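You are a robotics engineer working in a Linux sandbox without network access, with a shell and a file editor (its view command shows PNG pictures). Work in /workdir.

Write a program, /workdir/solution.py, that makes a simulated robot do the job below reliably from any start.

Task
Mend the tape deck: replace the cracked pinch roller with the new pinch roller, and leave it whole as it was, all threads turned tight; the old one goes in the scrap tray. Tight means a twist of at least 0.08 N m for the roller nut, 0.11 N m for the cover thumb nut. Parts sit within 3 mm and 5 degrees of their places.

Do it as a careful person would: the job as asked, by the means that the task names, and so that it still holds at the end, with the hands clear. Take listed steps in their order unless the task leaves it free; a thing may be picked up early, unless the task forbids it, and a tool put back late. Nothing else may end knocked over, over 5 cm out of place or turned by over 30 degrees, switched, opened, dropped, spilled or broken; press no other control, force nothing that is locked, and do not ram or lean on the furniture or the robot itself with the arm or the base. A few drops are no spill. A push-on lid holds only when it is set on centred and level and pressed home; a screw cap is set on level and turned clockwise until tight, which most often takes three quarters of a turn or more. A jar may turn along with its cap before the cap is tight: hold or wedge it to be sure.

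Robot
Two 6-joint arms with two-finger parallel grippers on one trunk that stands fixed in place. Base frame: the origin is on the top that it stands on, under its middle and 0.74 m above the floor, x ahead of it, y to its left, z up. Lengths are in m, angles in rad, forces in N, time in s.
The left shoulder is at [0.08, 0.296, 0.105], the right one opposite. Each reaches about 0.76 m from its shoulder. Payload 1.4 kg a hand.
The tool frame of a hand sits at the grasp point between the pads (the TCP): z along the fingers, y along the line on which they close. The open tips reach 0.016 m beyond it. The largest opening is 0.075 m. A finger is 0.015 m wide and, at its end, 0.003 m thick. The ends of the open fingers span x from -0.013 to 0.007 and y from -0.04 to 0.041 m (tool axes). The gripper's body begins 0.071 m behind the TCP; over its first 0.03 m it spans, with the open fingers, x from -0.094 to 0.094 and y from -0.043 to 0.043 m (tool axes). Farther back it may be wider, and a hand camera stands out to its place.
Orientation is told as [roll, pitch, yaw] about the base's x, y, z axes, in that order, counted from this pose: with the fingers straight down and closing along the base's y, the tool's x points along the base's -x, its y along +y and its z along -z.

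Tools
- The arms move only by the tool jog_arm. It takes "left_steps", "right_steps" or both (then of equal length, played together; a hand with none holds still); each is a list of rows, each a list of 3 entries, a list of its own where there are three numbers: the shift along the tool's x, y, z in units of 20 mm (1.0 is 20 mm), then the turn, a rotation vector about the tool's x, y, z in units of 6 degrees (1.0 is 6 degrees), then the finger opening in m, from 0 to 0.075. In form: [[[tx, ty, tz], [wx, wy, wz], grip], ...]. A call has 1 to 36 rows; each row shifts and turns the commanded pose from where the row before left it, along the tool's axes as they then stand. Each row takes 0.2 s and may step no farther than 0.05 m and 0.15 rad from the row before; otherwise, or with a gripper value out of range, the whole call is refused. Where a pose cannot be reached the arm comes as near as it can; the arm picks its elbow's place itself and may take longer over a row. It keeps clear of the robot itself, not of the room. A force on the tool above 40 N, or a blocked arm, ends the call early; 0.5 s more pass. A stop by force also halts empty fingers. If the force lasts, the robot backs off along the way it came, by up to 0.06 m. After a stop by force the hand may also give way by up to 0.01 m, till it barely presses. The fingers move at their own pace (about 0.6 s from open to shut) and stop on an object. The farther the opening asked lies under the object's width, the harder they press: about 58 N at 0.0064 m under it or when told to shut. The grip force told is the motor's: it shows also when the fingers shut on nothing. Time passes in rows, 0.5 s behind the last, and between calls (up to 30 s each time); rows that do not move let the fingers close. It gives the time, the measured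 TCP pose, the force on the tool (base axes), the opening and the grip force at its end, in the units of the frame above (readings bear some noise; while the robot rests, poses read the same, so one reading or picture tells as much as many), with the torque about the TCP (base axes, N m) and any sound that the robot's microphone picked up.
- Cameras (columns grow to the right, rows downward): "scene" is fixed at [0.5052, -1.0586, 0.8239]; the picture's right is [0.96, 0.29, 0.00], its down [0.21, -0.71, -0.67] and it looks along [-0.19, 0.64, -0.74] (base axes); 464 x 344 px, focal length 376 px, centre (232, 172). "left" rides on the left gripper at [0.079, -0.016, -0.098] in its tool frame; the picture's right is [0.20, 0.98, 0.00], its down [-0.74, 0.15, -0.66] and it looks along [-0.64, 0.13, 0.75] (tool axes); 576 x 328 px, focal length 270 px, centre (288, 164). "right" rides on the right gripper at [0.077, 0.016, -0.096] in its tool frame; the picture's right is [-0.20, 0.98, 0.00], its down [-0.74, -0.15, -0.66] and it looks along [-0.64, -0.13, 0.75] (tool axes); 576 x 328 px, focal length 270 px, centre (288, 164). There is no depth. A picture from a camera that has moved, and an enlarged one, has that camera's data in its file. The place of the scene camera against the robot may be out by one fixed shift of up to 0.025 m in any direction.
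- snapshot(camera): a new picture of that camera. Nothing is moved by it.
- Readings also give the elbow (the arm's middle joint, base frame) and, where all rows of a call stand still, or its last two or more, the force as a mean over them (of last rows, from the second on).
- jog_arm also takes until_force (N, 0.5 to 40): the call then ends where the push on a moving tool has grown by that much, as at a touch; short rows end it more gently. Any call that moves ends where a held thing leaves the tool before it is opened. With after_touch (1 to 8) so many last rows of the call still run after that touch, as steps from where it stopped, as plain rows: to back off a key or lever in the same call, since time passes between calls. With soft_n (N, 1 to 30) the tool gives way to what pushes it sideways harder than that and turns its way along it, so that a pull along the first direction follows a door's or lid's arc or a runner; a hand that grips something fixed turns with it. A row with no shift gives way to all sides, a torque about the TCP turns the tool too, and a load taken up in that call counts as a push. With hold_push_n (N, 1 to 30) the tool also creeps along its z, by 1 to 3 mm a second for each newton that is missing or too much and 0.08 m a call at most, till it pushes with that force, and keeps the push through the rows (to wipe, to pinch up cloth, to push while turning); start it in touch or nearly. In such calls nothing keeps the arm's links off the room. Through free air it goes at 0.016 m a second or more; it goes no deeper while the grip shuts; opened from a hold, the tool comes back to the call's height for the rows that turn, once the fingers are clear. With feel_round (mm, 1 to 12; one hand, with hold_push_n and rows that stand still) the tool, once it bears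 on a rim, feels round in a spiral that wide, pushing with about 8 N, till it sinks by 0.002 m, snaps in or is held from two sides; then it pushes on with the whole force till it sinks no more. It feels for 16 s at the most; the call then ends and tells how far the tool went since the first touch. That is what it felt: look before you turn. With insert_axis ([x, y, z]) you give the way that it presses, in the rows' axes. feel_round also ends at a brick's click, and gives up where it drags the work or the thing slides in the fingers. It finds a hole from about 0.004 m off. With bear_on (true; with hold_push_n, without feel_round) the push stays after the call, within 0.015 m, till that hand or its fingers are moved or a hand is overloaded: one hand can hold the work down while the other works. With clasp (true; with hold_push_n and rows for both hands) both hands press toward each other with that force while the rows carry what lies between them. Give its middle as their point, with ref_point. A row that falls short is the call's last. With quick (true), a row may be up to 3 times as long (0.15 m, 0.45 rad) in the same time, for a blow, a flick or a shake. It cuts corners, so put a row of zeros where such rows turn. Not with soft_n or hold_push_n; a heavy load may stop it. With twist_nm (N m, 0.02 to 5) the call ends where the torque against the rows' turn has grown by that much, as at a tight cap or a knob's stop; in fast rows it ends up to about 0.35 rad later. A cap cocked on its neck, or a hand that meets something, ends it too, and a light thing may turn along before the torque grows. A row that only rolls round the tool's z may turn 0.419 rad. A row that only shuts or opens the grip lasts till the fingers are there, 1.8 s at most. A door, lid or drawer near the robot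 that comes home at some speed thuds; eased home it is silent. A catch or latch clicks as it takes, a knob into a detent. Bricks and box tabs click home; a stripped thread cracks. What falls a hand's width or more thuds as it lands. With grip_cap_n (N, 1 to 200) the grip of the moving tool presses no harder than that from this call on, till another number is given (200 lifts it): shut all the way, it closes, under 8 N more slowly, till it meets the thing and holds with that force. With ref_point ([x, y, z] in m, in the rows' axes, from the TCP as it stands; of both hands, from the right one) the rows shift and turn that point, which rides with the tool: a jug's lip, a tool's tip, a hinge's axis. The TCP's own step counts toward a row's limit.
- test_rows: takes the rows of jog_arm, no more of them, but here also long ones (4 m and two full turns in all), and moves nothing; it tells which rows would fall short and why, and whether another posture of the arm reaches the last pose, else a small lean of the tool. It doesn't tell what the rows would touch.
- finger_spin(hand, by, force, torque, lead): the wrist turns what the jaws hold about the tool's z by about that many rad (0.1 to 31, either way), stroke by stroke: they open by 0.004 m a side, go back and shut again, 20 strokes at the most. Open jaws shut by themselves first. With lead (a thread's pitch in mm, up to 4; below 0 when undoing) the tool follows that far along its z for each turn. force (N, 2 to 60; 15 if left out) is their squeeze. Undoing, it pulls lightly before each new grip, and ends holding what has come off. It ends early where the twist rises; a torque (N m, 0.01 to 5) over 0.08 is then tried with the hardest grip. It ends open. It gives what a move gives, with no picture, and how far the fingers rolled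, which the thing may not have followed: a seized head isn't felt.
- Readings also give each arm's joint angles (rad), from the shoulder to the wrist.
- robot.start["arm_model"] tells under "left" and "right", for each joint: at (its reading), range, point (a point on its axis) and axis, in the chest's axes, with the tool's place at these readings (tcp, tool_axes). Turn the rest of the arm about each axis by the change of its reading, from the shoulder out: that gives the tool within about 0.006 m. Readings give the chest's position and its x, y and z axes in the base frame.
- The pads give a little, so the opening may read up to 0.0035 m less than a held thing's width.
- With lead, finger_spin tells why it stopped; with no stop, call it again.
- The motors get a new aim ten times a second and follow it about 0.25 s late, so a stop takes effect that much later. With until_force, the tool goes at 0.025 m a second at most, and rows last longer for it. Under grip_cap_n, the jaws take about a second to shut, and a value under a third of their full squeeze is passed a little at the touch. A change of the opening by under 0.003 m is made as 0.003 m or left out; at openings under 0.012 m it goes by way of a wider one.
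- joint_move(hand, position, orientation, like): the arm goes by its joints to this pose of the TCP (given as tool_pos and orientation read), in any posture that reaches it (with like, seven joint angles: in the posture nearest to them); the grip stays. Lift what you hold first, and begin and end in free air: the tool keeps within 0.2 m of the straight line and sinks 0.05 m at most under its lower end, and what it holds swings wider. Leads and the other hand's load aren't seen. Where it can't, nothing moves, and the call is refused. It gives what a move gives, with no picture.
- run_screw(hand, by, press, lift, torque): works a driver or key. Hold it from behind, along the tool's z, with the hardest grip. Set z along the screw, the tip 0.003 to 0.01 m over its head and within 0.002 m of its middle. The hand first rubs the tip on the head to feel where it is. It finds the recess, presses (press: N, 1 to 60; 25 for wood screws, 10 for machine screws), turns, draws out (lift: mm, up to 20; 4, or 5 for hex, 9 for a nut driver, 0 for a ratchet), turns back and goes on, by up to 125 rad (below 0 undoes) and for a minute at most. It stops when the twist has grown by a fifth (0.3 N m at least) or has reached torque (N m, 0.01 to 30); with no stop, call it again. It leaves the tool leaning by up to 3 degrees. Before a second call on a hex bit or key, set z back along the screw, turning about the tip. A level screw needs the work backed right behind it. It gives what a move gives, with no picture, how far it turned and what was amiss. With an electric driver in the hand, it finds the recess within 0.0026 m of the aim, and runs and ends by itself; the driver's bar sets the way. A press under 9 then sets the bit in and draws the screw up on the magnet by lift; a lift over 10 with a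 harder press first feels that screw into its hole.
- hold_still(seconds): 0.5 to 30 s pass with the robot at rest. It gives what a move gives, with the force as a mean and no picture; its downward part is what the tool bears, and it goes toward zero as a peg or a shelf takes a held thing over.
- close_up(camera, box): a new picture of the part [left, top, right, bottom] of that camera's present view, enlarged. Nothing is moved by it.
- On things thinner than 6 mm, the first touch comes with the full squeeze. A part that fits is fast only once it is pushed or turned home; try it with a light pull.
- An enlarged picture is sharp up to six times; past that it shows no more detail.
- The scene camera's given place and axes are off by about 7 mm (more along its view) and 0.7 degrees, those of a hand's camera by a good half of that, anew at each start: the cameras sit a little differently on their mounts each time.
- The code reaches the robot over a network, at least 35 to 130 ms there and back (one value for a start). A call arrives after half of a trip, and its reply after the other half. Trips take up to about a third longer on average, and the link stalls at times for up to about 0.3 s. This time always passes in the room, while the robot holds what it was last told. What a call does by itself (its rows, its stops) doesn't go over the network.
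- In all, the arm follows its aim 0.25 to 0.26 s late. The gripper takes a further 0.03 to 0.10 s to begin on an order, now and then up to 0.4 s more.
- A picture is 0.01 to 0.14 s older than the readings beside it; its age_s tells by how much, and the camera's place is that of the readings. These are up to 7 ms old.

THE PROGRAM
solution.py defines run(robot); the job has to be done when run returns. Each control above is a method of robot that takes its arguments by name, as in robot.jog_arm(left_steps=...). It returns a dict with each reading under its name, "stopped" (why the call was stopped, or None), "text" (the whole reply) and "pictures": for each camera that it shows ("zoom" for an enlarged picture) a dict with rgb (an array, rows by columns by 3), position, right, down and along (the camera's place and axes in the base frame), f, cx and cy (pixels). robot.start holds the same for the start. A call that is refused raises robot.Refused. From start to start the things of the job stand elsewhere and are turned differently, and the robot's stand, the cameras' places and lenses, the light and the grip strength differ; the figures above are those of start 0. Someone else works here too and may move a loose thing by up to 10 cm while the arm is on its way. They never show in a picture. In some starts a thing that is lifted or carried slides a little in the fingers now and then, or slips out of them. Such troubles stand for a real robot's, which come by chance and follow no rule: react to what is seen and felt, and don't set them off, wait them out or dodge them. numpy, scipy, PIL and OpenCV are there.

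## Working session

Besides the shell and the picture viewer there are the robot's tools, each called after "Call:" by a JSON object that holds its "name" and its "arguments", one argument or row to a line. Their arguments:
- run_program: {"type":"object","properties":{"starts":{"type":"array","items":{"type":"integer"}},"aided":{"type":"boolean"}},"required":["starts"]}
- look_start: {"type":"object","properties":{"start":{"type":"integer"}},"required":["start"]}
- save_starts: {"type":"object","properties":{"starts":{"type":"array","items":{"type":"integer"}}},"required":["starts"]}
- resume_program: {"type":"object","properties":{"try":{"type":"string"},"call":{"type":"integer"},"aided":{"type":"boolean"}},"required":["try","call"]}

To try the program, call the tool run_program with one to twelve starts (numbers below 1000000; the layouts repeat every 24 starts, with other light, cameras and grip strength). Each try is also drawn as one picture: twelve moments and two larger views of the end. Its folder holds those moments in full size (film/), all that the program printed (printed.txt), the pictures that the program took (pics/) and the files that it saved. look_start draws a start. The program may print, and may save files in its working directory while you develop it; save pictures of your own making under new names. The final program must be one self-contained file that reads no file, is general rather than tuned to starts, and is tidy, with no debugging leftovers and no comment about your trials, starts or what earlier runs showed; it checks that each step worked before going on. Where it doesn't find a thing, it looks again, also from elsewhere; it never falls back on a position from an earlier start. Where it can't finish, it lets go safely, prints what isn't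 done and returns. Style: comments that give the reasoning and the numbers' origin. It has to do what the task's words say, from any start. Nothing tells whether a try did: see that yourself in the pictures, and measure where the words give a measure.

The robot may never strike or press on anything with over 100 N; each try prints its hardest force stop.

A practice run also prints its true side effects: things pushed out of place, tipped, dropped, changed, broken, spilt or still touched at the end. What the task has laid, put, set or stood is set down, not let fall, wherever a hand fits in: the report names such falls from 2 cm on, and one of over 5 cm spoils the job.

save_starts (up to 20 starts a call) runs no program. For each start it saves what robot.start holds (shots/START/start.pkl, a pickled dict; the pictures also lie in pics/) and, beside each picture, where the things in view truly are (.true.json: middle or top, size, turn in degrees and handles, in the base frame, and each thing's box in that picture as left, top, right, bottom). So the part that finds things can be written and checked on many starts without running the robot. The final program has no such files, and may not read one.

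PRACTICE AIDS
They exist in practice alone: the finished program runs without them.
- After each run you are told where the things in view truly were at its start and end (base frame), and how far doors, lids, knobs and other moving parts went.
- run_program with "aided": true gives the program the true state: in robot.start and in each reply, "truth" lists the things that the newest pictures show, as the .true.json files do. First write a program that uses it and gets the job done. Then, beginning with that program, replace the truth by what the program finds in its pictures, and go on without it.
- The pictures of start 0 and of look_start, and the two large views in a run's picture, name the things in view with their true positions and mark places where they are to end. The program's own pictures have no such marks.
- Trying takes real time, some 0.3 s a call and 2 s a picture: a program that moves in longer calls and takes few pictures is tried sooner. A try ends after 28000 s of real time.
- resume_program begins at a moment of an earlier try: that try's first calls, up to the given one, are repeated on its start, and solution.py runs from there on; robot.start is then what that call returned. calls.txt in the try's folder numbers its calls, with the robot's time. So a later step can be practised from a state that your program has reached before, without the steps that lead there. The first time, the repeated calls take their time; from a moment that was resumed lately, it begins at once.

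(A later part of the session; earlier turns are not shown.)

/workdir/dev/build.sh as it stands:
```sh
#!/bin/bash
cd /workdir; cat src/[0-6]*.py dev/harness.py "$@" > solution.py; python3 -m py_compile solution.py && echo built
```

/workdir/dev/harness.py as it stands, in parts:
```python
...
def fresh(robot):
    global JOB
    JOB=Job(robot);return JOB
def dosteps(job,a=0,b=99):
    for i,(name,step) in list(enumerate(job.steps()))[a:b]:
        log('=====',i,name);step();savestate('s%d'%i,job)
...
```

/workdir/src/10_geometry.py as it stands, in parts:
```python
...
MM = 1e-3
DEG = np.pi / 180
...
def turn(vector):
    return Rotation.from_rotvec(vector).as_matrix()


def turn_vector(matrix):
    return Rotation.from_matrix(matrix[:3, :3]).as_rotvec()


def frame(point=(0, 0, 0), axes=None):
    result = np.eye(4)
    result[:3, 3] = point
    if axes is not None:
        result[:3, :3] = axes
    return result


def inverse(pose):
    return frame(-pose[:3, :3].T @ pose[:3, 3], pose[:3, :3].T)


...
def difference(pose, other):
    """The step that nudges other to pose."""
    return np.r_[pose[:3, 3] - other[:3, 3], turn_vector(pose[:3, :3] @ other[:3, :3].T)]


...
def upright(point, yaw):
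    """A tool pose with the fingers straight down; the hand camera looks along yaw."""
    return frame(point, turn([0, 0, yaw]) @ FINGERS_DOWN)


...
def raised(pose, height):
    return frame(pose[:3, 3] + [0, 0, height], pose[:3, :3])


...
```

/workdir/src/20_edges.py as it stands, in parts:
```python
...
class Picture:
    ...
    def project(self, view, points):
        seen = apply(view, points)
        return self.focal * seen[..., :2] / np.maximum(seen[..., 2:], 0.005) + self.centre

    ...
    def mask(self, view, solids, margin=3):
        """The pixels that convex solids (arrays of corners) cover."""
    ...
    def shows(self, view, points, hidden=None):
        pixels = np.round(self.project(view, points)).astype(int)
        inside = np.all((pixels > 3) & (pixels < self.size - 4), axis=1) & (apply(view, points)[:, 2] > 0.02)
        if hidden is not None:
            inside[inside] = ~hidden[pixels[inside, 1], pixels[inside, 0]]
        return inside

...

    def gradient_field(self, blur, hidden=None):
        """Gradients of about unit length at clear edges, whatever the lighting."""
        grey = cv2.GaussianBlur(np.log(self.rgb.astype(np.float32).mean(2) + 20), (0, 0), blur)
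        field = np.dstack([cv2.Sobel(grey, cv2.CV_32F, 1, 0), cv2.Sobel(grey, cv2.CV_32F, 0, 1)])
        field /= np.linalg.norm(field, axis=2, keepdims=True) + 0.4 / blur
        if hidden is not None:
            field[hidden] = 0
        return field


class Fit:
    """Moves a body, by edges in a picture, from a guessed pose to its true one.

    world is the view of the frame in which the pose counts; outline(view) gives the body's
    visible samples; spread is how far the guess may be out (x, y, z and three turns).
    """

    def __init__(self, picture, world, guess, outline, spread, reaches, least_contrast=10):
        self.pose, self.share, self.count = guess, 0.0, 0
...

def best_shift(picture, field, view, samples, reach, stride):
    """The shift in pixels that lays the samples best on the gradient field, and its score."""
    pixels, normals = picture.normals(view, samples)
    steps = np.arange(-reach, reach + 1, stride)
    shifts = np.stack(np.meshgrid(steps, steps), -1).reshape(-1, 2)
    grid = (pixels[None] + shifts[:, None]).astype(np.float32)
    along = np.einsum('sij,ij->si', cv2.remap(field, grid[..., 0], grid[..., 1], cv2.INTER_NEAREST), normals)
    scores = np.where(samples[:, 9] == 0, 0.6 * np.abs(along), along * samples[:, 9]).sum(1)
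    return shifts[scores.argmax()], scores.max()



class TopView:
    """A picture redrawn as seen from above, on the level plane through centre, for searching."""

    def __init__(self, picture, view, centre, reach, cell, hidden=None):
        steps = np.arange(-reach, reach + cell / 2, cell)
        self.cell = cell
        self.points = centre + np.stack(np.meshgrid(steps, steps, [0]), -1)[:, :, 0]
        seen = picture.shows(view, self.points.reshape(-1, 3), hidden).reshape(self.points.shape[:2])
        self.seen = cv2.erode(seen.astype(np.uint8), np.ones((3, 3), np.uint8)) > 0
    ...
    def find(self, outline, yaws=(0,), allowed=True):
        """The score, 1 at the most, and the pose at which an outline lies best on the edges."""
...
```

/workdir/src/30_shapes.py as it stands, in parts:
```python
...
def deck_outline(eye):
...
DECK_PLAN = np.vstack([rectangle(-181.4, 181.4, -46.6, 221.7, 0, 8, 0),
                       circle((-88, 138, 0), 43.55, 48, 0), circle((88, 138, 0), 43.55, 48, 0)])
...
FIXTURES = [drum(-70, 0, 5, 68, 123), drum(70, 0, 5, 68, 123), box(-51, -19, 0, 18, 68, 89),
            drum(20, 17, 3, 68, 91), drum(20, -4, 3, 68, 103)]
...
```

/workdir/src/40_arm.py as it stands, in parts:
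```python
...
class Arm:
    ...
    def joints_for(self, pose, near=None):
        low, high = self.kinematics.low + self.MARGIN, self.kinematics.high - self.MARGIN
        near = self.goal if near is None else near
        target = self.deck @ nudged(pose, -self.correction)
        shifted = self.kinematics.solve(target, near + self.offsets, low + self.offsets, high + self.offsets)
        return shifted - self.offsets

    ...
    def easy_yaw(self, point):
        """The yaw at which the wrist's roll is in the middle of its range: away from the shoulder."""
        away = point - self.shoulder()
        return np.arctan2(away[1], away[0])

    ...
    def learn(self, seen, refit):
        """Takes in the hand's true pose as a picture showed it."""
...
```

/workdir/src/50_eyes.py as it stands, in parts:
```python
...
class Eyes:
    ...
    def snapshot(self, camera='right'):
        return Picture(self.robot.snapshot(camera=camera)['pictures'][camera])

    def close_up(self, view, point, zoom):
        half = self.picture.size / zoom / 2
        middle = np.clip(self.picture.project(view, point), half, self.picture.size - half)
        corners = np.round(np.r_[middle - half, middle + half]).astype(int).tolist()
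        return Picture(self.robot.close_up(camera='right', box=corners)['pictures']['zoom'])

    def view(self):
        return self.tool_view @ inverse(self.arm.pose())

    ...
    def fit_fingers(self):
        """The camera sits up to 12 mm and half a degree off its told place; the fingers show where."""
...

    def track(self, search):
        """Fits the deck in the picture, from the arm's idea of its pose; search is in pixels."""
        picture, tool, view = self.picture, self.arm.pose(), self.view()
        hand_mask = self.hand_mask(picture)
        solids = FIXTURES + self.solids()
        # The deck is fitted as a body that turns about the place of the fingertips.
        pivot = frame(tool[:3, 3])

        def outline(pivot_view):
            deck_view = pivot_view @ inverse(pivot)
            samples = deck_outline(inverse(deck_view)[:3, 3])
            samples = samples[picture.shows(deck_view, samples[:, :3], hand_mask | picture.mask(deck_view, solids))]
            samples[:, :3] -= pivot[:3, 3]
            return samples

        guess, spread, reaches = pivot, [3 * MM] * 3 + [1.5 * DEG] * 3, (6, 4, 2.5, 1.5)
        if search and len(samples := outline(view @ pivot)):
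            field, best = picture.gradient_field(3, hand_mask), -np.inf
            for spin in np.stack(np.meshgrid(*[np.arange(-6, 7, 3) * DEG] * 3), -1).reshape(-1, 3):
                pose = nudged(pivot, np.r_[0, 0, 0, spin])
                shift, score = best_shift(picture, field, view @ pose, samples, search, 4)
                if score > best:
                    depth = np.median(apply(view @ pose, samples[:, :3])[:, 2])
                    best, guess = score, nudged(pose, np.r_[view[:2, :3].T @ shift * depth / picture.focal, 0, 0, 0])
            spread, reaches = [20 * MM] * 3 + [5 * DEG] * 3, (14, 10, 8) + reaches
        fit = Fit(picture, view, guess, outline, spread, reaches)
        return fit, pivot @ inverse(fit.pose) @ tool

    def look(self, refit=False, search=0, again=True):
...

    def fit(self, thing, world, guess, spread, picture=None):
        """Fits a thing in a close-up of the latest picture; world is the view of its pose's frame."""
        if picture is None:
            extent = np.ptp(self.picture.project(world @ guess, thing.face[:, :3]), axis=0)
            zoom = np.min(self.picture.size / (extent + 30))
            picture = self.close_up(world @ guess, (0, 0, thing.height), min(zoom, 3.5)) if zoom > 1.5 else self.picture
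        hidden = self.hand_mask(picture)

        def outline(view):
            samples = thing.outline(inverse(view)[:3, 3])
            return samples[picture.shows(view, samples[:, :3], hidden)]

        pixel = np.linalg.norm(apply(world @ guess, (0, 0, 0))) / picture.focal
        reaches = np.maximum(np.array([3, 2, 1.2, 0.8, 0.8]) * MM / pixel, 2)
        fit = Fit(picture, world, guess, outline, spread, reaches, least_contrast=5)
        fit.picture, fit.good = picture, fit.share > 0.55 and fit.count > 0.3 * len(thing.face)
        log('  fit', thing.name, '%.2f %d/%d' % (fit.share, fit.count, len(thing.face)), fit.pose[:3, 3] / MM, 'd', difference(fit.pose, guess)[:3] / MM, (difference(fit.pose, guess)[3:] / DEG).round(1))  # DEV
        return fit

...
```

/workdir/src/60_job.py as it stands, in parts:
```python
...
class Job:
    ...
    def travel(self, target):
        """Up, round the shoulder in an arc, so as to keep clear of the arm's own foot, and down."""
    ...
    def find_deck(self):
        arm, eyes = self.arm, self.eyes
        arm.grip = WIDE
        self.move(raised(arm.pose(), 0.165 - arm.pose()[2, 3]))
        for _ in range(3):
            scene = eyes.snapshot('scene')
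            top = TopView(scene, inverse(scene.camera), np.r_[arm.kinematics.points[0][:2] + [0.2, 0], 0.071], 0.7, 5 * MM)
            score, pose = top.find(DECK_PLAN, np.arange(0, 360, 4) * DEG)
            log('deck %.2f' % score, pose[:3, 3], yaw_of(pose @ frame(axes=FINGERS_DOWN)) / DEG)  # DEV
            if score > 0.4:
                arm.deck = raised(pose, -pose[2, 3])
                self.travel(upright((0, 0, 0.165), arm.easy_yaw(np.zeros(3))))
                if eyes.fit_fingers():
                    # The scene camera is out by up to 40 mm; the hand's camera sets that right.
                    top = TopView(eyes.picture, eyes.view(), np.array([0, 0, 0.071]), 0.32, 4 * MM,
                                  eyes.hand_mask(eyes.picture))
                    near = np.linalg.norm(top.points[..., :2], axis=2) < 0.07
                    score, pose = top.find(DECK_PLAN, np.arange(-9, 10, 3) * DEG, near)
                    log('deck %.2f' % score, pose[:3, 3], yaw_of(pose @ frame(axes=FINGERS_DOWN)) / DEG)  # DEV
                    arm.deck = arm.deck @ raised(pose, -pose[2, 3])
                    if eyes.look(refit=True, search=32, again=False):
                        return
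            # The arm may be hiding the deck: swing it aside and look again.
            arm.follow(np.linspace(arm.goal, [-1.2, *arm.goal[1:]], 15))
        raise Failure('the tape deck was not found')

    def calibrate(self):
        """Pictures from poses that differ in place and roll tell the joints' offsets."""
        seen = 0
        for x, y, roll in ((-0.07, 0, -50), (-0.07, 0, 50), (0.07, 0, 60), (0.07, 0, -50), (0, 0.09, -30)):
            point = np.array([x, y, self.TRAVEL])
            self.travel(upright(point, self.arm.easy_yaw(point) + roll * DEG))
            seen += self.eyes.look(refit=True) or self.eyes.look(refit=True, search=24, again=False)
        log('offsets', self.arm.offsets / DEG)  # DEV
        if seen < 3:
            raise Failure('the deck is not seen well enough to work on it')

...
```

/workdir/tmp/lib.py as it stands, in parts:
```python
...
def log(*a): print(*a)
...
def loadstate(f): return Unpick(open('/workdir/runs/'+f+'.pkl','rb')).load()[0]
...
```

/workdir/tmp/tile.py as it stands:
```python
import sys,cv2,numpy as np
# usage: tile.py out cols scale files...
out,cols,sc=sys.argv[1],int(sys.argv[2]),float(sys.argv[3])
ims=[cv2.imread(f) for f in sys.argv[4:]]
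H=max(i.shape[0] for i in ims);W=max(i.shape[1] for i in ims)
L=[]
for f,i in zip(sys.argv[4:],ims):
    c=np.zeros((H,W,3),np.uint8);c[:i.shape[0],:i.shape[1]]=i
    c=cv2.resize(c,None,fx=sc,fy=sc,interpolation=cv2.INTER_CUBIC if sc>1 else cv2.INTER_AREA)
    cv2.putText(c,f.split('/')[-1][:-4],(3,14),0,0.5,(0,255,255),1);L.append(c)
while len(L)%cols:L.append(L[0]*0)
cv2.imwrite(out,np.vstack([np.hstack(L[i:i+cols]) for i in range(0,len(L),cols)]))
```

View /workdir/tmp/a.png

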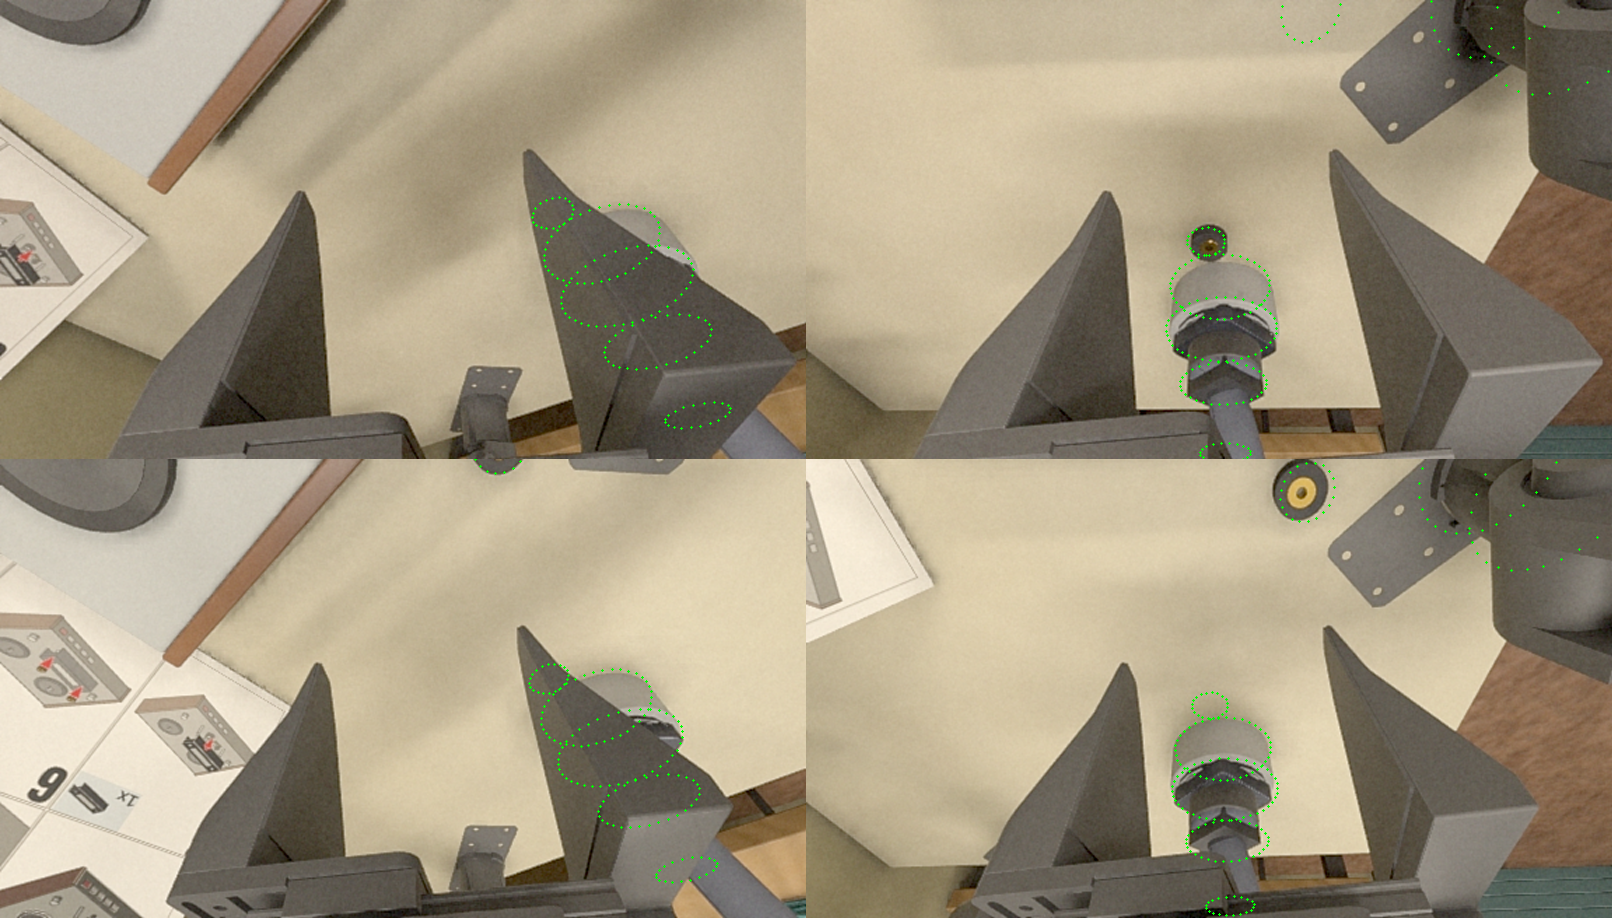

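Call:
{"name": "run_program", "arguments": {
  "starts": [1,25,27,28,31,32,34,36,37,39,42,46],
  "aided": true
}}

```text
start 1: the program ran to its end; ended at 6 s after 5 calls; force stops 0; side effects: none; picture: runs/018_start1/film.png
truly, at the start (base frame, m): new pinch roller middle [0.157, -0.18, 0.007], turned -26.0 degrees; head cover middle [0.298, -0.38, 0.09], turned -45.0 degrees; cover thumb nut middle [0.249, -0.331, 0.116], turned -45.0 degrees; cover thumb nut middle [0.348, -0.43, 0.116], turned -45.0 degrees; deck scrap top [0.493, -0.567, 0.004], turned -54.0 degrees; tape deck middle [0.361, -0.318, 0.062], turned -45.0 degrees; scrap tray middle [0.493, -0.567, 0.013], turned -54.0 degrees
truly, at the end (base frame, m): new pinch roller middle [0.157, -0.18, 0.007], turned -26.0 degrees; head cover middle [0.298, -0.38, 0.09], turned -45.0 degrees; cover thumb nut middle [0.249, -0.331, 0.116], turned -45.0 degrees; cover thumb nut middle [0.348, -0.43, 0.116], turned -45.0 degrees; deck scrap top [0.493, -0.567, 0.004], turned -54.0 degrees; tape deck middle [0.361, -0.318, 0.062], turned -45.0 degrees; scrap tray middle [0.493, -0.567, 0.013], turned -54.0 degrees; leaflet middle [0.633, -0.158, 0.133], turned -51.0 degrees

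start 25: the program ran to its end; ended at 6 s after 5 calls; force stops 0; side effects: none; picture: runs/018_start25/film.png
truly, at the start (base frame, m): new pinch roller middle [0.157, -0.18, 0.007], turned -26.0 degrees; head cover middle [0.298, -0.381, 0.09], turned -45.0 degrees; cover thumb nut middle [0.249, -0.331, 0.116], turned -45.0 degrees; cover thumb nut middle [0.348, -0.43, 0.116], turned -45.0 degrees; deck scrap top [0.493, -0.567, 0.004], turned -54.0 degrees; tape deck middle [0.361, -0.318, 0.062], turned -45.0 degrees; scrap tray middle [0.493, -0.567, 0.013], turned -54.0 degrees
truly, at the end (base frame, m): new pinch roller middle [0.157, -0.18, 0.007], turned -26.0 degrees; head cover middle [0.298, -0.381, 0.09], turned -45.0 degrees; cover thumb nut middle [0.249, -0.331, 0.116], turned -45.0 degrees; cover thumb nut middle [0.348, -0.43, 0.116], turned -45.0 degrees; deck scrap top [0.493, -0.567, 0.004], turned -54.0 degrees; tape deck middle [0.361, -0.318, 0.062], turned -45.0 degrees; scrap tray middle [0.493, -0.567, 0.013], turned -54.0 degrees; leaflet middle [0.633, -0.158, 0.133], turned -51.0 degrees

start 27: the program ran to its end; ended at 6 s after 5 calls; force stops 0; side effects: none; picture: runs/018_start27/film.png
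truly, at the start (base frame, m): new pinch roller middle [0.228, -0.086, 0.007], turned -89.0 degrees; head cover middle [0.298, -0.381, 0.09], turned -45.0 degrees; cover thumb nut middle [0.249, -0.331, 0.116], turned -45.0 degrees; cover thumb nut middle [0.348, -0.43, 0.116], turned -38.0 degrees; deck scrap top [0.586, -0.521, 0.004], turned -68.0 degrees; tape deck middle [0.36, -0.319, 0.062], turned -45.0 degrees; scrap tray middle [0.586, -0.521, 0.013], turned -68.0 degrees
truly, at the end (base frame, m): head cover middle [0.298, -0.381, 0.09], turned -45.0 degrees; cover thumb nut middle [0.249, -0.331, 0.116], turned -45.0 degrees; cover thumb nut middle [0.348, -0.43, 0.116], turned -38.0 degrees; deck scrap top [0.586, -0.521, 0.004], turned -68.0 degrees; tape deck middle [0.36, -0.319, 0.062], turned -45.0 degrees; scrap tray middle [0.586, -0.521, 0.013], turned -68.0 degrees; leaflet middle [0.652, -0.186, 0.133], turned -40.0 degrees

start 28: the program ran to its end; ended at 6 s after 5 calls; force stops 0; side effects: none; picture: runs/018_start28/film.png
truly, at the start (base frame, m): new pinch roller middle [0.172, -0.109, 0.007], turned -103.0 degrees; head cover middle [0.298, -0.38, 0.09], turned -45.0 degrees; cover thumb nut middle [0.249, -0.331, 0.116], turned -45.0 degrees; cover thumb nut middle [0.348, -0.43, 0.116], turned -45.0 degrees; deck scrap top [0.571, -0.492, 0.004], turned -47.0 degrees; tape deck middle [0.361, -0.318, 0.062], turned -45.0 degrees; scrap tray middle [0.571, -0.492, 0.013], turned -47.0 degrees
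truly, at the end (base frame, m): new pinch roller middle [0.172, -0.109, 0.007], turned -103.0 degrees; head cover middle [0.298, -0.38, 0.09], turned -45.0 degrees; cover thumb nut middle [0.249, -0.331, 0.116], turned -45.0 degrees; cover thumb nut middle [0.348, -0.43, 0.116], turned -45.0 degrees; deck scrap top [0.571, -0.492, 0.004], turned -47.0 degrees; tape deck middle [0.361, -0.318, 0.062], turned -45.0 degrees; scrap tray middle [0.571, -0.492, 0.013], turned -47.0 degrees; leaflet middle [0.558, -0.144, 0.133], turned -45.0 degrees

start 31: the program ran to its end; ended at 6 s after 5 calls; force stops 0; side effects: none; picture: runs/018_start31/film.png
truly, at the start (base frame, m): new pinch roller middle [0.212, -0.037, 0.007], turned 164.0 degrees; head cover middle [0.298, -0.381, 0.089], turned -45.0 degrees; cover thumb nut middle [0.249, -0.331, 0.116], turned -45.0 degrees; cover thumb nut middle [0.347, -0.43, 0.116], turned -72.0 degrees; deck scrap top [0.633, -0.484, 0.004], turned -83.0 degrees; tape deck middle [0.36, -0.319, 0.062], turned -45.0 degrees
truly, at the end (base frame, m): head cover middle [0.298, -0.381, 0.089], turned -45.0 degrees; cover thumb nut middle [0.249, -0.331, 0.116], turned -45.0 degrees; cover thumb nut middle [0.347, -0.43, 0.116], turned -72.0 degrees; deck scrap top [0.633, -0.484, 0.004], turned -83.0 degrees; tape deck middle [0.36, -0.319, 0.062], turned -45.0 degrees; scrap tray middle [0.633, -0.484, 0.013], turned -83.0 degrees; leaflet middle [0.595, -0.113, 0.133], turned -37.0 degrees

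start 32: the program ran to its end; ended at 6 s after 5 calls; force stops 0; side effects: none; picture: runs/018_start32/film.png
truly, at the start (base frame, m): new pinch roller middle [0.129, -0.156, 0.007], turned -18.0 degrees; head cover middle [0.298, -0.38, 0.09], turned -45.0 degrees; cover thumb nut middle [0.249, -0.331, 0.116], turned -45.0 degrees; cover thumb nut middle [0.348, -0.43, 0.116], turned -45.0 degrees; deck scrap top [0.465, -0.633, 0.004], turned -22.0 degrees; tape deck middle [0.361, -0.318, 0.062], turned -45.0 degrees; scrap tray middle [0.465, -0.633, 0.013], turned -22.0 degrees
truly, at the end (base frame, m): new pinch roller middle [0.129, -0.156, 0.007], turned -18.0 degrees; head cover middle [0.298, -0.38, 0.09], turned -45.0 degrees; cover thumb nut middle [0.249, -0.331, 0.116], turned -45.0 degrees; cover thumb nut middle [0.348, -0.43, 0.116], turned -45.0 degrees; deck scrap top [0.465, -0.633, 0.004], turned -22.0 degrees; tape deck middle [0.361, -0.318, 0.062], turned -45.0 degrees; scrap tray middle [0.465, -0.633, 0.013], turned -22.0 degrees; leaflet middle [0.587, -0.147, 0.133], turned -40.0 degrees

start 34: the program ran to its end; ended at 6 s after 5 calls; force stops 0; side effects: none; picture: runs/018_start34/film.png
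truly, at the start (base frame, m): new pinch roller middle [0.132, -0.087, 0.007], turned 5.0 degrees; head cover middle [0.298, -0.38, 0.09], turned -45.0 degrees; cover thumb nut middle [0.249, -0.331, 0.116], turned -45.0 degrees; cover thumb nut middle [0.348, -0.43, 0.116], turned -59.0 degrees; deck scrap top [0.567, -0.568, 0.004], turned -22.0 degrees; tape deck middle [0.361, -0.318, 0.062], turned -45.0 degrees; leaflet middle [0.521, -0.026, 0.133], turned -46.0 degrees; scrap tray middle [0.567, -0.568, 0.013], turned -22.0 degrees
truly, at the end (base frame, m): head cover middle [0.298, -0.38, 0.09], turned -45.0 degrees; cover thumb nut middle [0.249, -0.331, 0.116], turned -45.0 degrees; cover thumb nut middle [0.348, -0.43, 0.116], turned -59.0 degrees; deck scrap top [0.567, -0.568, 0.004], turned -22.0 degrees; tape deck middle [0.361, -0.318, 0.062], turned -45.0 degrees; leaflet middle [0.521, -0.026, 0.133], turned -46.0 degrees; scrap tray middle [0.567, -0.568, 0.013], turned -22.0 degrees

start 36: the program ran to its end; ended at 5 s after 5 calls; force stops 0; side effects: none; picture: runs/018_start36/film.png
truly, at the start (base frame, m): new pinch roller middle [0.211, -0.079, 0.007], turned 97.0 degrees; head cover middle [0.298, -0.38, 0.09], turned -45.0 degrees; cover thumb nut middle [0.249, -0.331, 0.116], turned -45.0 degrees; cover thumb nut middle [0.348, -0.43, 0.116], turned -45.0 degrees; tape deck middle [0.361, -0.318, 0.062], turned -45.0 degrees; leaflet middle [0.546, -0.067, 0.133], turned -41.0 degrees; scrap tray middle [0.606, -0.496, 0.013], turned -71.0 degrees
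truly, at the end (base frame, m): new pinch roller middle [0.211, -0.079, 0.007], turned 97.0 degrees; head cover middle [0.298, -0.38, 0.09], turned -45.0 degrees; cover thumb nut middle [0.348, -0.43, 0.116], turned -45.0 degrees; deck scrap top [0.606, -0.496, 0.004], turned -71.0 degrees; tape deck middle [0.361, -0.318, 0.062], turned -45.0 degrees; scrap tray middle [0.606, -0.496, 0.013], turned -71.0 degrees; leaflet middle [0.546, -0.067, 0.133], turned -41.0 degrees

start 37: the program ran to its end; ended at 7 s after 5 calls; force stops 0; side effects: none; picture: runs/018_start37/film.png
truly, at the start (base frame, m): new pinch roller middle [0.134, -0.084, 0.007], turned -8.0 degrees; head cover middle [0.298, -0.381, 0.09], turned -45.0 degrees; cover thumb nut middle [0.248, -0.331, 0.116], turned -45.0 degrees; cover thumb nut middle [0.347, -0.431, 0.116], turned -45.0 degrees; deck scrap top [0.461, -0.642, 0.004], turned -78.0 degrees; tape deck middle [0.36, -0.319, 0.062], turned -45.0 degrees; scrap tray middle [0.461, -0.642, 0.013], turned -78.0 degrees; leaflet middle [0.551, -0.041, 0.133], turned -38.0 degrees
truly, at the end (base frame, m): new pinch roller middle [0.134, -0.084, 0.007], turned -8.0 degrees; head cover middle [0.298, -0.381, 0.09], turned -45.0 degrees; cover thumb nut middle [0.248, -0.331, 0.116], turned -45.0 degrees; cover thumb nut middle [0.347, -0.431, 0.116], turned -45.0 degrees; deck scrap top [0.461, -0.642, 0.004], turned -78.0 degrees; tape deck middle [0.36, -0.319, 0.062], turned -45.0 degrees; scrap tray middle [0.461, -0.642, 0.013], turned -78.0 degrees; leaflet middle [0.551, -0.041, 0.133], turned -38.0 degrees

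start 39: the program ran to its end; ended at 6 s after 5 calls; force stops 0; side effects: none; picture: runs/018_start39/film.png
truly, at the start (base frame, m): new pinch roller middle [0.087, -0.086, 0.007], turned 1.0 degrees; head cover middle [0.298, -0.381, 0.09], turned -45.0 degrees; cover thumb nut middle [0.249, -0.331, 0.116], turned -45.0 degrees; cover thumb nut middle [0.348, -0.43, 0.117], turned -32.0 degrees; deck scrap top [0.502, -0.628, 0.004], turned -48.0 degrees; tape deck middle [0.361, -0.319, 0.062], turned -45.0 degrees; scrap tray middle [0.502, -0.628, 0.013], turned -48.0 degrees
truly, at the end (base frame, m): head cover middle [0.298, -0.381, 0.09], turned -45.0 degrees; cover thumb nut middle [0.249, -0.331, 0.116], turned -45.0 degrees; cover thumb nut middle [0.348, -0.43, 0.117], turned -32.0 degrees; deck scrap top [0.502, -0.628, 0.004], turned -48.0 degrees; tape deck middle [0.361, -0.319, 0.062], turned -45.0 degrees; leaflet middle [0.587, -0.135, 0.133], turned -41.0 degrees; scrap tray middle [0.502, -0.628, 0.013], turned -48.0 degrees

start 42: the program ran to its end; ended at 6 s after 5 calls; force stops 0; side effects: none; picture: runs/018_start42/film.png
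truly, at the start (base frame, m): new pinch roller middle [0.241, -0.08, 0.007], turned 98.0 degrees; head cover middle [0.298, -0.38, 0.09], turned -45.0 degrees; cover thumb nut middle [0.249, -0.331, 0.116], turned -45.0 degrees; cover thumb nut middle [0.348, -0.43, 0.116], turned -67.0 degrees; deck scrap top [0.614, -0.542, 0.004], turned -39.0 degrees; tape deck middle [0.361, -0.318, 0.062], turned -45.0 degrees
truly, at the end (base frame, m): head cover middle [0.298, -0.38, 0.09], turned -45.0 degrees; cover thumb nut middle [0.348, -0.43, 0.116], turned -67.0 degrees; deck scrap top [0.614, -0.542, 0.004], turned -39.0 degrees; tape deck middle [0.361, -0.318, 0.062], turned -45.0 degrees; scrap tray middle [0.614, -0.542, 0.013], turned -39.0 degrees; leaflet middle [0.664, -0.152, 0.133], turned -46.0 degrees

start 46: the program ran to its end; ended at 5 s after 5 calls; force stops 0; side effects: none; picture: runs/018_start46/film.png
truly, at the start (base frame, m): new pinch roller middle [0.24, -0.109, 0.007], turned 88.0 degrees; head cover middle [0.297, -0.382, 0.09], turned -46.0 degrees; cover thumb nut middle [0.248, -0.332, 0.116], turned -46.0 degrees; cover thumb nut middle [0.346, -0.432, 0.117], turned 58.0 degrees; deck scrap top [0.584, -0.528, 0.004], turned -12.0 degrees; tape deck middle [0.36, -0.321, 0.062], turned -46.0 degrees; scrap tray middle [0.584, -0.528, 0.013], turned -12.0 degrees
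truly, at the end (base frame, m): new pinch roller middle [0.24, -0.109, 0.007], turned 88.0 degrees; head cover middle [0.297, -0.382, 0.09], turned -46.0 degrees; cover thumb nut middle [0.346, -0.432, 0.117], turned 58.0 degrees; deck scrap top [0.584, -0.528, 0.004], turned -12.0 degrees; tape deck middle [0.36, -0.321, 0.062], turned -46.0 degrees; scrap tray middle [0.584, -0.528, 0.013], turned -12.0 degrees; leaflet middle [0.609, -0.132, 0.133], turned -47.0 degrees
```

```bash
cd /workdir && python3 - <<'EOF'
s=open('src/50_eyes.py').read()
a=s.index("    def track(self"); b=s.index("    def fit(self, thing")
new='''    def track(self, spread, reaches):
        """Fits the deck in the picture, from the arm's idea of its pose. Gives the fit and the true pose."""
        picture, tool = self.picture, self.arm.pose()
        hand_mask, solids = self.hand_mask(picture), FIXTURES + self.solids()
        # The deck is fitted as a body that turns about the place of the fingertips.
        pivot = frame(tool[:3, 3])

        def outline(pivot_view):
            deck_view = pivot_view @ inverse(pivot)
            samples = deck_outline(inverse(deck_view)[:3, 3])
            samples = samples[picture.shows(deck_view, samples[:, :3], hand_mask | picture.mask(deck_view, solids))]
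            samples[:, :3] -= pivot[:3, 3]
            return samples

        fit = Fit(picture, self.view(), pivot, outline, np.repeat(spread, 3), reaches)
        tool = pivot @ inverse(fit.pose) @ tool
        log('  look %.2f %d' % (fit.share, fit.count), difference(tool, self.arm.pose())[:3] / MM, (difference(tool, self.arm.pose())[3:] / DEG).round(1))  # DEV
        return fit, tool

    def look(self, refit=False):
        """Takes a picture and corrects the arm's idea of its pose by what it shows of the deck."""
        self.picture = self.snapshot()
        fit, tool = self.track((2 * MM, 0.6 * DEG), (6, 4, 2.5, 1.5))
        if fit.share > 0.7 and fit.count > 20:
            self.arm.learn(tool, refit and fit.count > 70)
            return True
        return refit and self.catch_deck()

    def catch_deck(self):
        """The same from a rough idea; that takes a picture which shows much of the deck."""
        fit, tool = self.track((20 * MM, 5 * DEG), (16, 14, 10, 8, 6, 4, 2.5, 1.5))
        good = fit.share > 0.75 and fit.count > 70
        if good:
            self.arm.learn(tool, True)
        return good

    def find_deck(self):
        """The first sighting. The wrist's joints are out by up to 6 degrees and the scene camera's
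        idea of the deck by up to 40 mm, so the deck's plan is sought under each guess of them."""
        arm, told, hidden, guesses = self.arm, self.arm.deck, self.hand_mask(self.picture), []
        for pitch in np.arange(-6, 7, 3) * DEG:
            for swivel in np.arange(-6, 7, 3) * DEG:
                arm.offsets = np.array([0, 0, 0, pitch, swivel, 0])
                top = TopView(self.picture, self.view(), np.array([0, 0, 0.071]), 0.3, 5 * MM, hidden)
                near = np.linalg.norm(top.points[..., :2], axis=2) < 0.07
                score, pose = top.find(DECK_PLAN, np.arange(-12, 13, 3) * DEG, near)
                guesses.append((score, arm.offsets, told @ raised(pose, -pose[2, 3])))
        for score, arm.offsets, arm.deck in sorted(guesses, key=lambda guess: -guess[0])[:6]:
            log('guess %.2f' % score, arm.offsets / DEG, difference(arm.deck, told)[[0, 1, 5]] / [MM, MM, DEG])  # DEV
            if self.catch_deck():
                return True
        arm.offsets, arm.deck = np.zeros(6), told
        return False

'''
s=s[:a]+new+s[b:]
open('src/50_eyes.py','w').write(s)
s=open('src/20_edges.py').read()
a=s.index("    def gradient_field"); b=s.index("class Fit:")
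s=s[:a].rstrip()+"\n\n\n"+s[b:]
a=s.index("def best_shift"); b=s.index("class TopView")
s=s[:a]+s[b:]
open('src/20_edges.py','w').write(s)
EOF
cat > tmp/q.py <<'EOF'
exec(open('tmp/lib.py').read())
np.set_printoptions(precision=1)
for s in (1, 25, 27, 28, 31, 32, 34, 36, 37, 39, 42, 46):
    job=loadstate('018_start%d/f'%s);t=time.time();print(s,job.eyes.find_deck(),'%.1fs'%(time.time()-t))
EOF
python3 tmp/q.py
```

```text
guess 0.33 [ 0.  0.  0. -6.  3.  0.] [ 29.  -41.9  -3. ]
  look 0.86 162 [ 16.2 -16.6   4.1] [2.7 4.3 2.8]
1 True 1.9s
guess 0.42 [ 0.  0.  0. -6. -3.  0.] [ 25.1 -17.2  -6. ]
  look 0.94 192 [5.4 4.7 4.2] [-2.4  0.7 -0.4]
25 True 1.5s
guess 0.28 [ 0.  0.  0. -6.  0.  0.] [ 46.3 -16.9   6. ]
  look 0.86 150 [20.   5.9  3.8] [-1.5  4.8  5. ]
27 True 1.5s
guess 0.31 [ 0.  0.  0. -3.  0.  0.] [ 18.  -17.4  -3. ]
  look 0.90 156 [9.3 1.5 3.1] [-2.3  2.9  0.4]
28 True 1.5s
guess 0.28 [ 0.  0.  0. -3. -3.  0.] [53.1 -2.6 -3. ]
  look 0.87 122 [ 9.3 21.8  2. ] [-6.1  4.4 -2. ]
31 True 1.5s
guess 0.33 [ 0.  0.  0. -3. -6.  0.] [28.2  7.6 -3. ]
  look 0.94 167 [ 1.6 11.9  1.7] [-3.9  0.7 -3. ]
32 True 1.5s
guess 0.35 [ 0.  0.  0. -6. -3.  0.] [ 59.5 -13.7   3. ]
  look 0.90 152 [ 1.6 19.1  3.6] [-5.4  2.  -3.1]
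34 True 1.5s
guess 0.32 [ 0.  0.  0. -6. -3.  0.] [-49.7  13.3   0. ]
  look 0.92 160 [-7.8  1.3  3.5] [-1.8 -0.7  0.1]
36 True 1.5s
guess 0.36 [ 0.  0.  0. -6.  0.  0.] [ 18.1 -24.4  -3. ]
  look 0.91 174 [6.8 2.8 4.4] [-0.7  4.3 -1.1]
37 True 1.5s
guess 0.35 [ 0.  0.  0. -3. -3.  0.] [ 46.3 -16.9  -3. ]
  look 0.95 153 [ 3.  12.7  2.7] [-3.1  2.4 -2.5]
39 True 1.7s
guess 0.28 [ 0.  0.  0. -6. -6.  0.] [27.7 35.8 -6. ]
  look 0.33 56 [11.6  1.8  4.5] [-1.4  5.6  0.2]
guess 0.28 [ 0.  0.  0. -6.  3.  0.] [  7.6 -28.2   3. ]
  look 0.39 57 [ 1.  -3.9  2.7] [-2.8  1.9  0.6]
guess 0.27 [ 0.  0.  0. -6.  0.  0.] [17.6  3.8 -3. ]
  look 0.38 53 [-9.1 17.   3.6] [-5.6  0.7 -5.4]
guess 0.27 [ 0.  0.  0. -6. -3.  0.] [20.7 28.7 -6. ]
  look 0.88 145 [-12.6  16.7   3.9] [-3.8  2.2 -5.9]
42 True 2.1s
guess 0.26 [ 0.  0.  0. -6. -6.  0.] [45.3 39.7 -6. ]
  look 0.84 135 [-0.5 21.7  3.1] [-8.3  0.9 -2.9]
46 True 2.0s
```

```bash
cd /workdir && cat > tmp/q.py <<'EOF'
exec(open('tmp/lib.py').read())
np.set_printoptions(precision=1)
def log(*a):pass
for s in (1, 25, 27, 28, 31, 32, 34, 36, 37, 39, 42, 46):
    job=loadstate('018_start%d/f'%s);t=time.time();arm,eyes=job.arm,job.eyes
    rng=np.random.default_rng(0);res=[]
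    for k in range(60):
        arm.correction=rng.normal(size=6)*[.018,.018,.004,2.5*DEG,2.5*DEG,2.5*DEG]*(k>0)
        fit,tool=eyes.track((20*MM,5*DEG),(16,14,10,8,6,4,2.5,1.5));res.append((fit.share,fit.count,tool))
    arm.correction*=0
    best=max(res,key=lambda r:r[1]);ok=[np.linalg.norm(difference(r[2],best[2])[:3])<.002 for r in res]
    d=difference(best[2],arm.pose())
    print(s,'%.2f %d'%best[:2],d[:3]*1e3,d[3:]/DEG,'ok',sum(ok),'first',ok.index(True),'best wrong %.2f'%max([0]+[r[0] for r,o in zip(res,ok) if not o]),'%.1fs'%(time.time()-t))
EOF
python3 tmp/q.py
```

```text
1 0.86 163 [-8.1 -4.4  0.9] [ 2.9 -2.6  5.4] ok 18 first 0 best wrong 0.58 2.8s
25 0.94 192 [-8.6 18.2  0.9] [ 3.4 -2.6  5.8] ok 6 first 3 best wrong 0.47 2.6s
27 0.86 152 [-2.7 -1.   0.6] [ 0.8 -0.8 -1. ] ok 24 first 0 best wrong 0.54 2.6s
28 0.90 156 [-4.7  6.3  1. ] [-0.8  0.4  3.4] ok 14 first 0 best wrong 0.53 1.7s
31 0.87 123 [-21.9  -1.6   0.2] [-2.   3.2  1. ] ok 6 first 2 best wrong 0.51 1.6s
32 0.96 171 [-10.1   7.6   0.8] [2.8 0.9 0.1] ok 14 first 3 best wrong 0.54 2.0s
34 0.90 152 [-33.4   7.7   0.5] [ 0.3 -1.7 -5.8] ok 17 first 0 best wrong 0.68 1.8s
36 0.47 72 [58.3 -0.4  3.1] [ 2.7 -3.2 -0.6] ok 1 first 45 best wrong 0.26 2.1s
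37 0.91 174 [-2.  19.8  0.8] [ 2.4 -0.9  1.8] ok 5 first 3 best wrong 0.52 2.0s
39 0.95 153 [-35.    4.4   1. ] [1.1 1.3 0.5] ok 9 first 5 best wrong 0.50 1.8s
42 0.88 145 [12.9  2.8  0.7] [ 1.6 -1.7  0.3] ok 7 first 6 best wrong 0.52 1.6s
46 0.84 134 [ 15.4 -11.5   0.4] [-0.5 -1.9  3.5] ok 22 first 0 best wrong 0.57 1.7s
```

```bash
cd /workdir && python3 - <<'EOF'
s=open('src/50_eyes.py').read()
a=s.index("    def look(self"); b=s.index("    def fit(self, thing")
new='''    def look(self, refit=False):
        """Takes a picture and corrects the arm's idea of its pose by what it shows of the deck."""
        self.picture = self.snapshot()
        fit, tool = self.track((2 * MM, 0.6 * DEG), (6, 4, 2.5, 1.5))
        log('  look %.2f %d' % (fit.share, fit.count), difference(tool, self.arm.pose())[:3] / MM, (difference(tool, self.arm.pose())[3:] / DEG).round(1))  # DEV
        good = fit.share > 0.7 and fit.count > 20
        if good:
            self.arm.learn(tool, refit and fit.count > 70)
        return good

    def catch_deck(self, tries):
        """The same from a rough idea, by fits from guesses ever farther off. At first the wrist's
        joints are out by up to 6 degrees, and the scene camera's idea of the deck by up to 60 mm."""
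        arm, chance = self.arm, np.random.default_rng(0)
        correction = arm.correction
        for k in range(tries):
            reach = min(20 + 0.3 * k, 70) * MM
            arm.correction = correction + chance.uniform(-1, 1, 6) * [reach, reach, 0, *[3 * DEG] * 3] * (k > 0)
            fit, tool = self.track((20 * MM, 5 * DEG), (16, 14, 10, 8, 6, 4, 2.5, 1.5))
            arm.correction = correction
            if fit.share > 0.78 and fit.count > 90:     # a wrong fit finds up to two thirds of the edges
                log('  caught %d %.2f %d' % (k, fit.share, fit.count), difference(tool, arm.pose())[:3] / MM)  # DEV
                arm.learn(tool, True)
                return True
        return False

'''
s=s[:a]+new+s[b:]
s=s.replace('''        tool = pivot @ inverse(fit.pose) @ tool
        log('  look %.2f %d' % (fit.share, fit.count), difference(tool, self.arm.pose())[:3] / MM, (difference(tool, self.arm.pose())[3:] / DEG).round(1))  # DEV
        return fit, tool
''','''        return fit, pivot @ inverse(fit.pose) @ tool
''')
open('src/50_eyes.py','w').write(s)
EOF
cat > tmp/q.py <<'EOF'
exec(open('tmp/lib.py').read())
np.set_printoptions(precision=1)
for s in (1, 25, 27, 28, 31, 32, 34, 36, 37, 39, 42, 46):
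    job=loadstate('018_start%d/f'%s);t=time.time();job.eyes.catch_deck(500)
EOF
python3 tmp/q.py
```

```text
  caught 0 0.86 162 [-7.9 -4.7  0.9]
  caught 12 0.94 192 [-8.6 18.2  0.9]
  caught 0 0.86 150 [-2.7 -1.   0.6]
  caught 0 0.90 156 [-4.7  6.3  1. ]
  caught 25 0.87 122 [-22.   -1.6   0.2]
  caught 1 0.94 167 [-10.1   7.6   0.8]
  caught 0 0.90 152 [-33.4   7.7   0.5]
  caught 127 0.92 160 [55.2 46.4  1.3]
  caught 15 0.91 174 [-2.  19.8  0.8]
  caught 8 0.95 153 [-35.    4.5   1. ]
  caught 1 0.88 145 [12.9  2.8  0.7]
  caught 0 0.84 134 [ 15.4 -11.5   0.4]
```

```bash
cd /workdir && python3 - <<'EOF'
s=open('src/50_eyes.py').read()
s=s.replace("reach = min(20 + 0.3 * k, 70) * MM","reach = min(20 + 0.3 * k, 90) * MM").replace("deck by up to 60 mm","deck by up to 70 mm")
open('src/50_eyes.py','w').write(s)
s=open('src/60_job.py').read()
a=s.index("                if eyes.fit_fingers():"); b=s.index("            # The arm may be hiding")
s=s[:a]+"                if eyes.fit_fingers() and eyes.catch_deck(700):\n                    return\n"+s[b:]
s=s.replace("seen += self.eyes.look(refit=True) or self.eyes.look(refit=True, search=24, again=False)","self.eyes.picture = self.eyes.snapshot()\n            seen += self.eyes.catch_deck(30)")
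open('src/60_job.py','w').write(s)
EOF
cat > dev/e14.py <<'EOF'
def main(robot):
    job=fresh(robot);dosteps(job,0,2);arm,eyes=job.arm,job.eyes
    def test(j):
        step=inverse(arm.kinematics.pose(arm.command))@arm.kinematics.pose(j)
        return robot.test_rows(right_steps=[[(step[:3,3]/.02).tolist(),(turn_vector(step)/(6*DEG)).tolist(),.045]])
    seen=set()
    for name,p in (('s19',(-.231,.005)),('s20',(-.402,.069))):
        p=np.array((*p,.018));e=arm.easy_yaw(p)
        for lean in(0,15,30):
            out=''
            for r in range(-115,116,23):
                job.travel(upright((p[0],p[1]+(.06 if name=='s19' else 0),.155),e+np.clip(r,-60,60)*DEG)) if lean==0 and r==-115 else 0
                T=upright(p,e+r*DEG)@frame(axes=turn([0,lean*DEG,0]))
                j=arm.joints_for(T,arm.joints_for(upright(p,e+r*DEG/2)));res=test(j+arm.offsets);t=res['text']
                key=''.join(c for c in t if not c.isdigit())[:60]
                if key not in seen: seen.add(key);log(t[:400],{k:v for k,v in res.items() if k!='text'}.keys())
                out+=' %d:%s'%(r,sorted(seen).index(key) if 0 else key[-1:] and str(len(key))+key[18:30].replace(' ','_'))
            log(name,lean,out)
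    arm.grip=.045
    for yaw in(-70,20,110):
        job.travel(upright((.07,0,.155),yaw*DEG));eyes.look()
        sc=eyes.snapshot('scene');c=sc.project(inverse(sc.camera)@arm.deck,(.07,0,.25))
        robot.close_up(camera='scene',box=[int(c[0]-70),int(c[1]-52),int(c[0]+70),int(c[1]+52)])
EOF
dev/build.sh dev/e14.py
```

```text
built
```

Call:
{"name": "run_program", "arguments": {
  "starts": [19],
  "aided": true
}}

```text
start 19: the program ran to its end; ended at 52 s after 95 calls; force stops 0; side effects: none; picture: runs/019_start19/film.png
truly, at the start (base frame, m): new pinch roller middle [0.139, -0.214, 0.007], turned 49.0 degrees; head cover middle [0.298, -0.38, 0.09], turned -45.0 degrees; cover thumb nut middle [0.249, -0.331, 0.116], turned -45.0 degrees; cover thumb nut middle [0.348, -0.43, 0.116], turned -65.0 degrees; deck scrap top [0.525, -0.553, 0.004], turned -6.0 degrees; tape deck middle [0.361, -0.318, 0.062], turned -45.0 degrees; scrap tray middle [0.525, -0.553, 0.013], turned -6.0 degrees; leaflet middle [0.501, -0.07, 0.133], turned -43.0 degrees
truly, at the end (base frame, m): new pinch roller middle [0.139, -0.214, 0.007], turned 49.0 degrees; head cover middle [0.298, -0.38, 0.09], turned -45.0 degrees; cover thumb nut middle [0.249, -0.331, 0.116], turned -45.0 degrees; cover thumb nut middle [0.348, -0.43, 0.116], turned -65.0 degrees; deck scrap top [0.525, -0.553, 0.004], turned -6.0 degrees; tape deck middle [0.361, -0.318, 0.062], turned -45.0 degrees; scrap tray middle [0.525, -0.553, 0.013], turned -6.0 degrees; leaflet middle [0.501, -0.07, 0.133], turned -43.0 degrees
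```

```bash
cd /workdir && sed -n '/STATE s1/,$p' runs/019_start19/trace.txt | cut -c1-520 | head -30; python3 tmp/tile.py tmp/a.png 3 1.2 $(ls runs/019_start19/pics/*zoom.png | tail -3)
```

```text
[15 25s] STATE s1 real 31
[17 29s] right hand would fall short: row 1 (row 1: the arm would meet the robot's body; short by 0.049 m and 0.297 rad; no clear posture reaches the last pose from here) dict_keys(['stopped', 'right hand would fall short', 'truth', 'pictures'])
[20 29s] every row is in reach dict_keys(['stopped', 'every row is in reach', 'truth', 'pictures'])
[27 29s] s19 0  -115:60all_short:_r -92:60all_short:_r -69:60all_short:_r -46:21ach -23:60all_short:_r 0:60all_short:_r 23:60all_short:_r 46:60all_short:_r 69:60all_short:_r 92:60all_short:_r 115:60all_short:_r
[38 29s] s19 15  -115:60all_short:_r -92:60all_short:_r -69:60all_short:_r -46:21ach -23:21ach 0:60all_short:_r 23:60all_short:_r 46:60all_short:_r 69:60all_short:_r 92:60all_short:_r 115:60all_short:_r
[49 29s] s19 30  -115:60all_short:_r -92:60all_short:_r -69:21ach -46:21ach -23:21ach 0:21ach 23:60all_short:_r 46:60all_short:_r 69:60all_short:_r 92:60all_short:_r 115:60all_short:_r
[61 35s] s20 0  -115:60all_short:_r -92:60all_short:_r -69:60all_short:_r -46:60all_short:_r -23:60all_short:_r 0:60all_short:_r 23:60all_short:_r 46:60all_short:_r 69:60all_short:_r 92:60all_short:_r 115:60all_short:_r
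[72 35s] s20 15  -115:60all_short:_r -92:60all_short:_r -69:60all_short:_r -46:60all_short:_r -23:60all_short:_r 0:60all_short:_r 23:60all_short:_r 46:60all_short:_r 69:60all_short:_r 92:60all_short:_r 115:60all_short:_r
[83 35s] s20 30  -115:60all_short:_r -92:60all_short:_r -69:60all_short:_r -46:60all_short:_r -23:60all_short:_r 0:60all_short:_r 23:60all_short:_r 46:60all_short:_r 69:60all_short:_r 92:60all_short:_r 115:60all_short:_r
[85 45s]   look 0.91 81 [-1.5  0.2 -1.3] [-0.1  0.5  0.1]
[89 48s]   look 0.87 136 [ 1.1 -0.3  0. ] [ 0.3 -0.2 -0.3]
[93 51s]   look 0.94 238 [-0.8  1.   0.1] [0.2 0.2 0. ]
```

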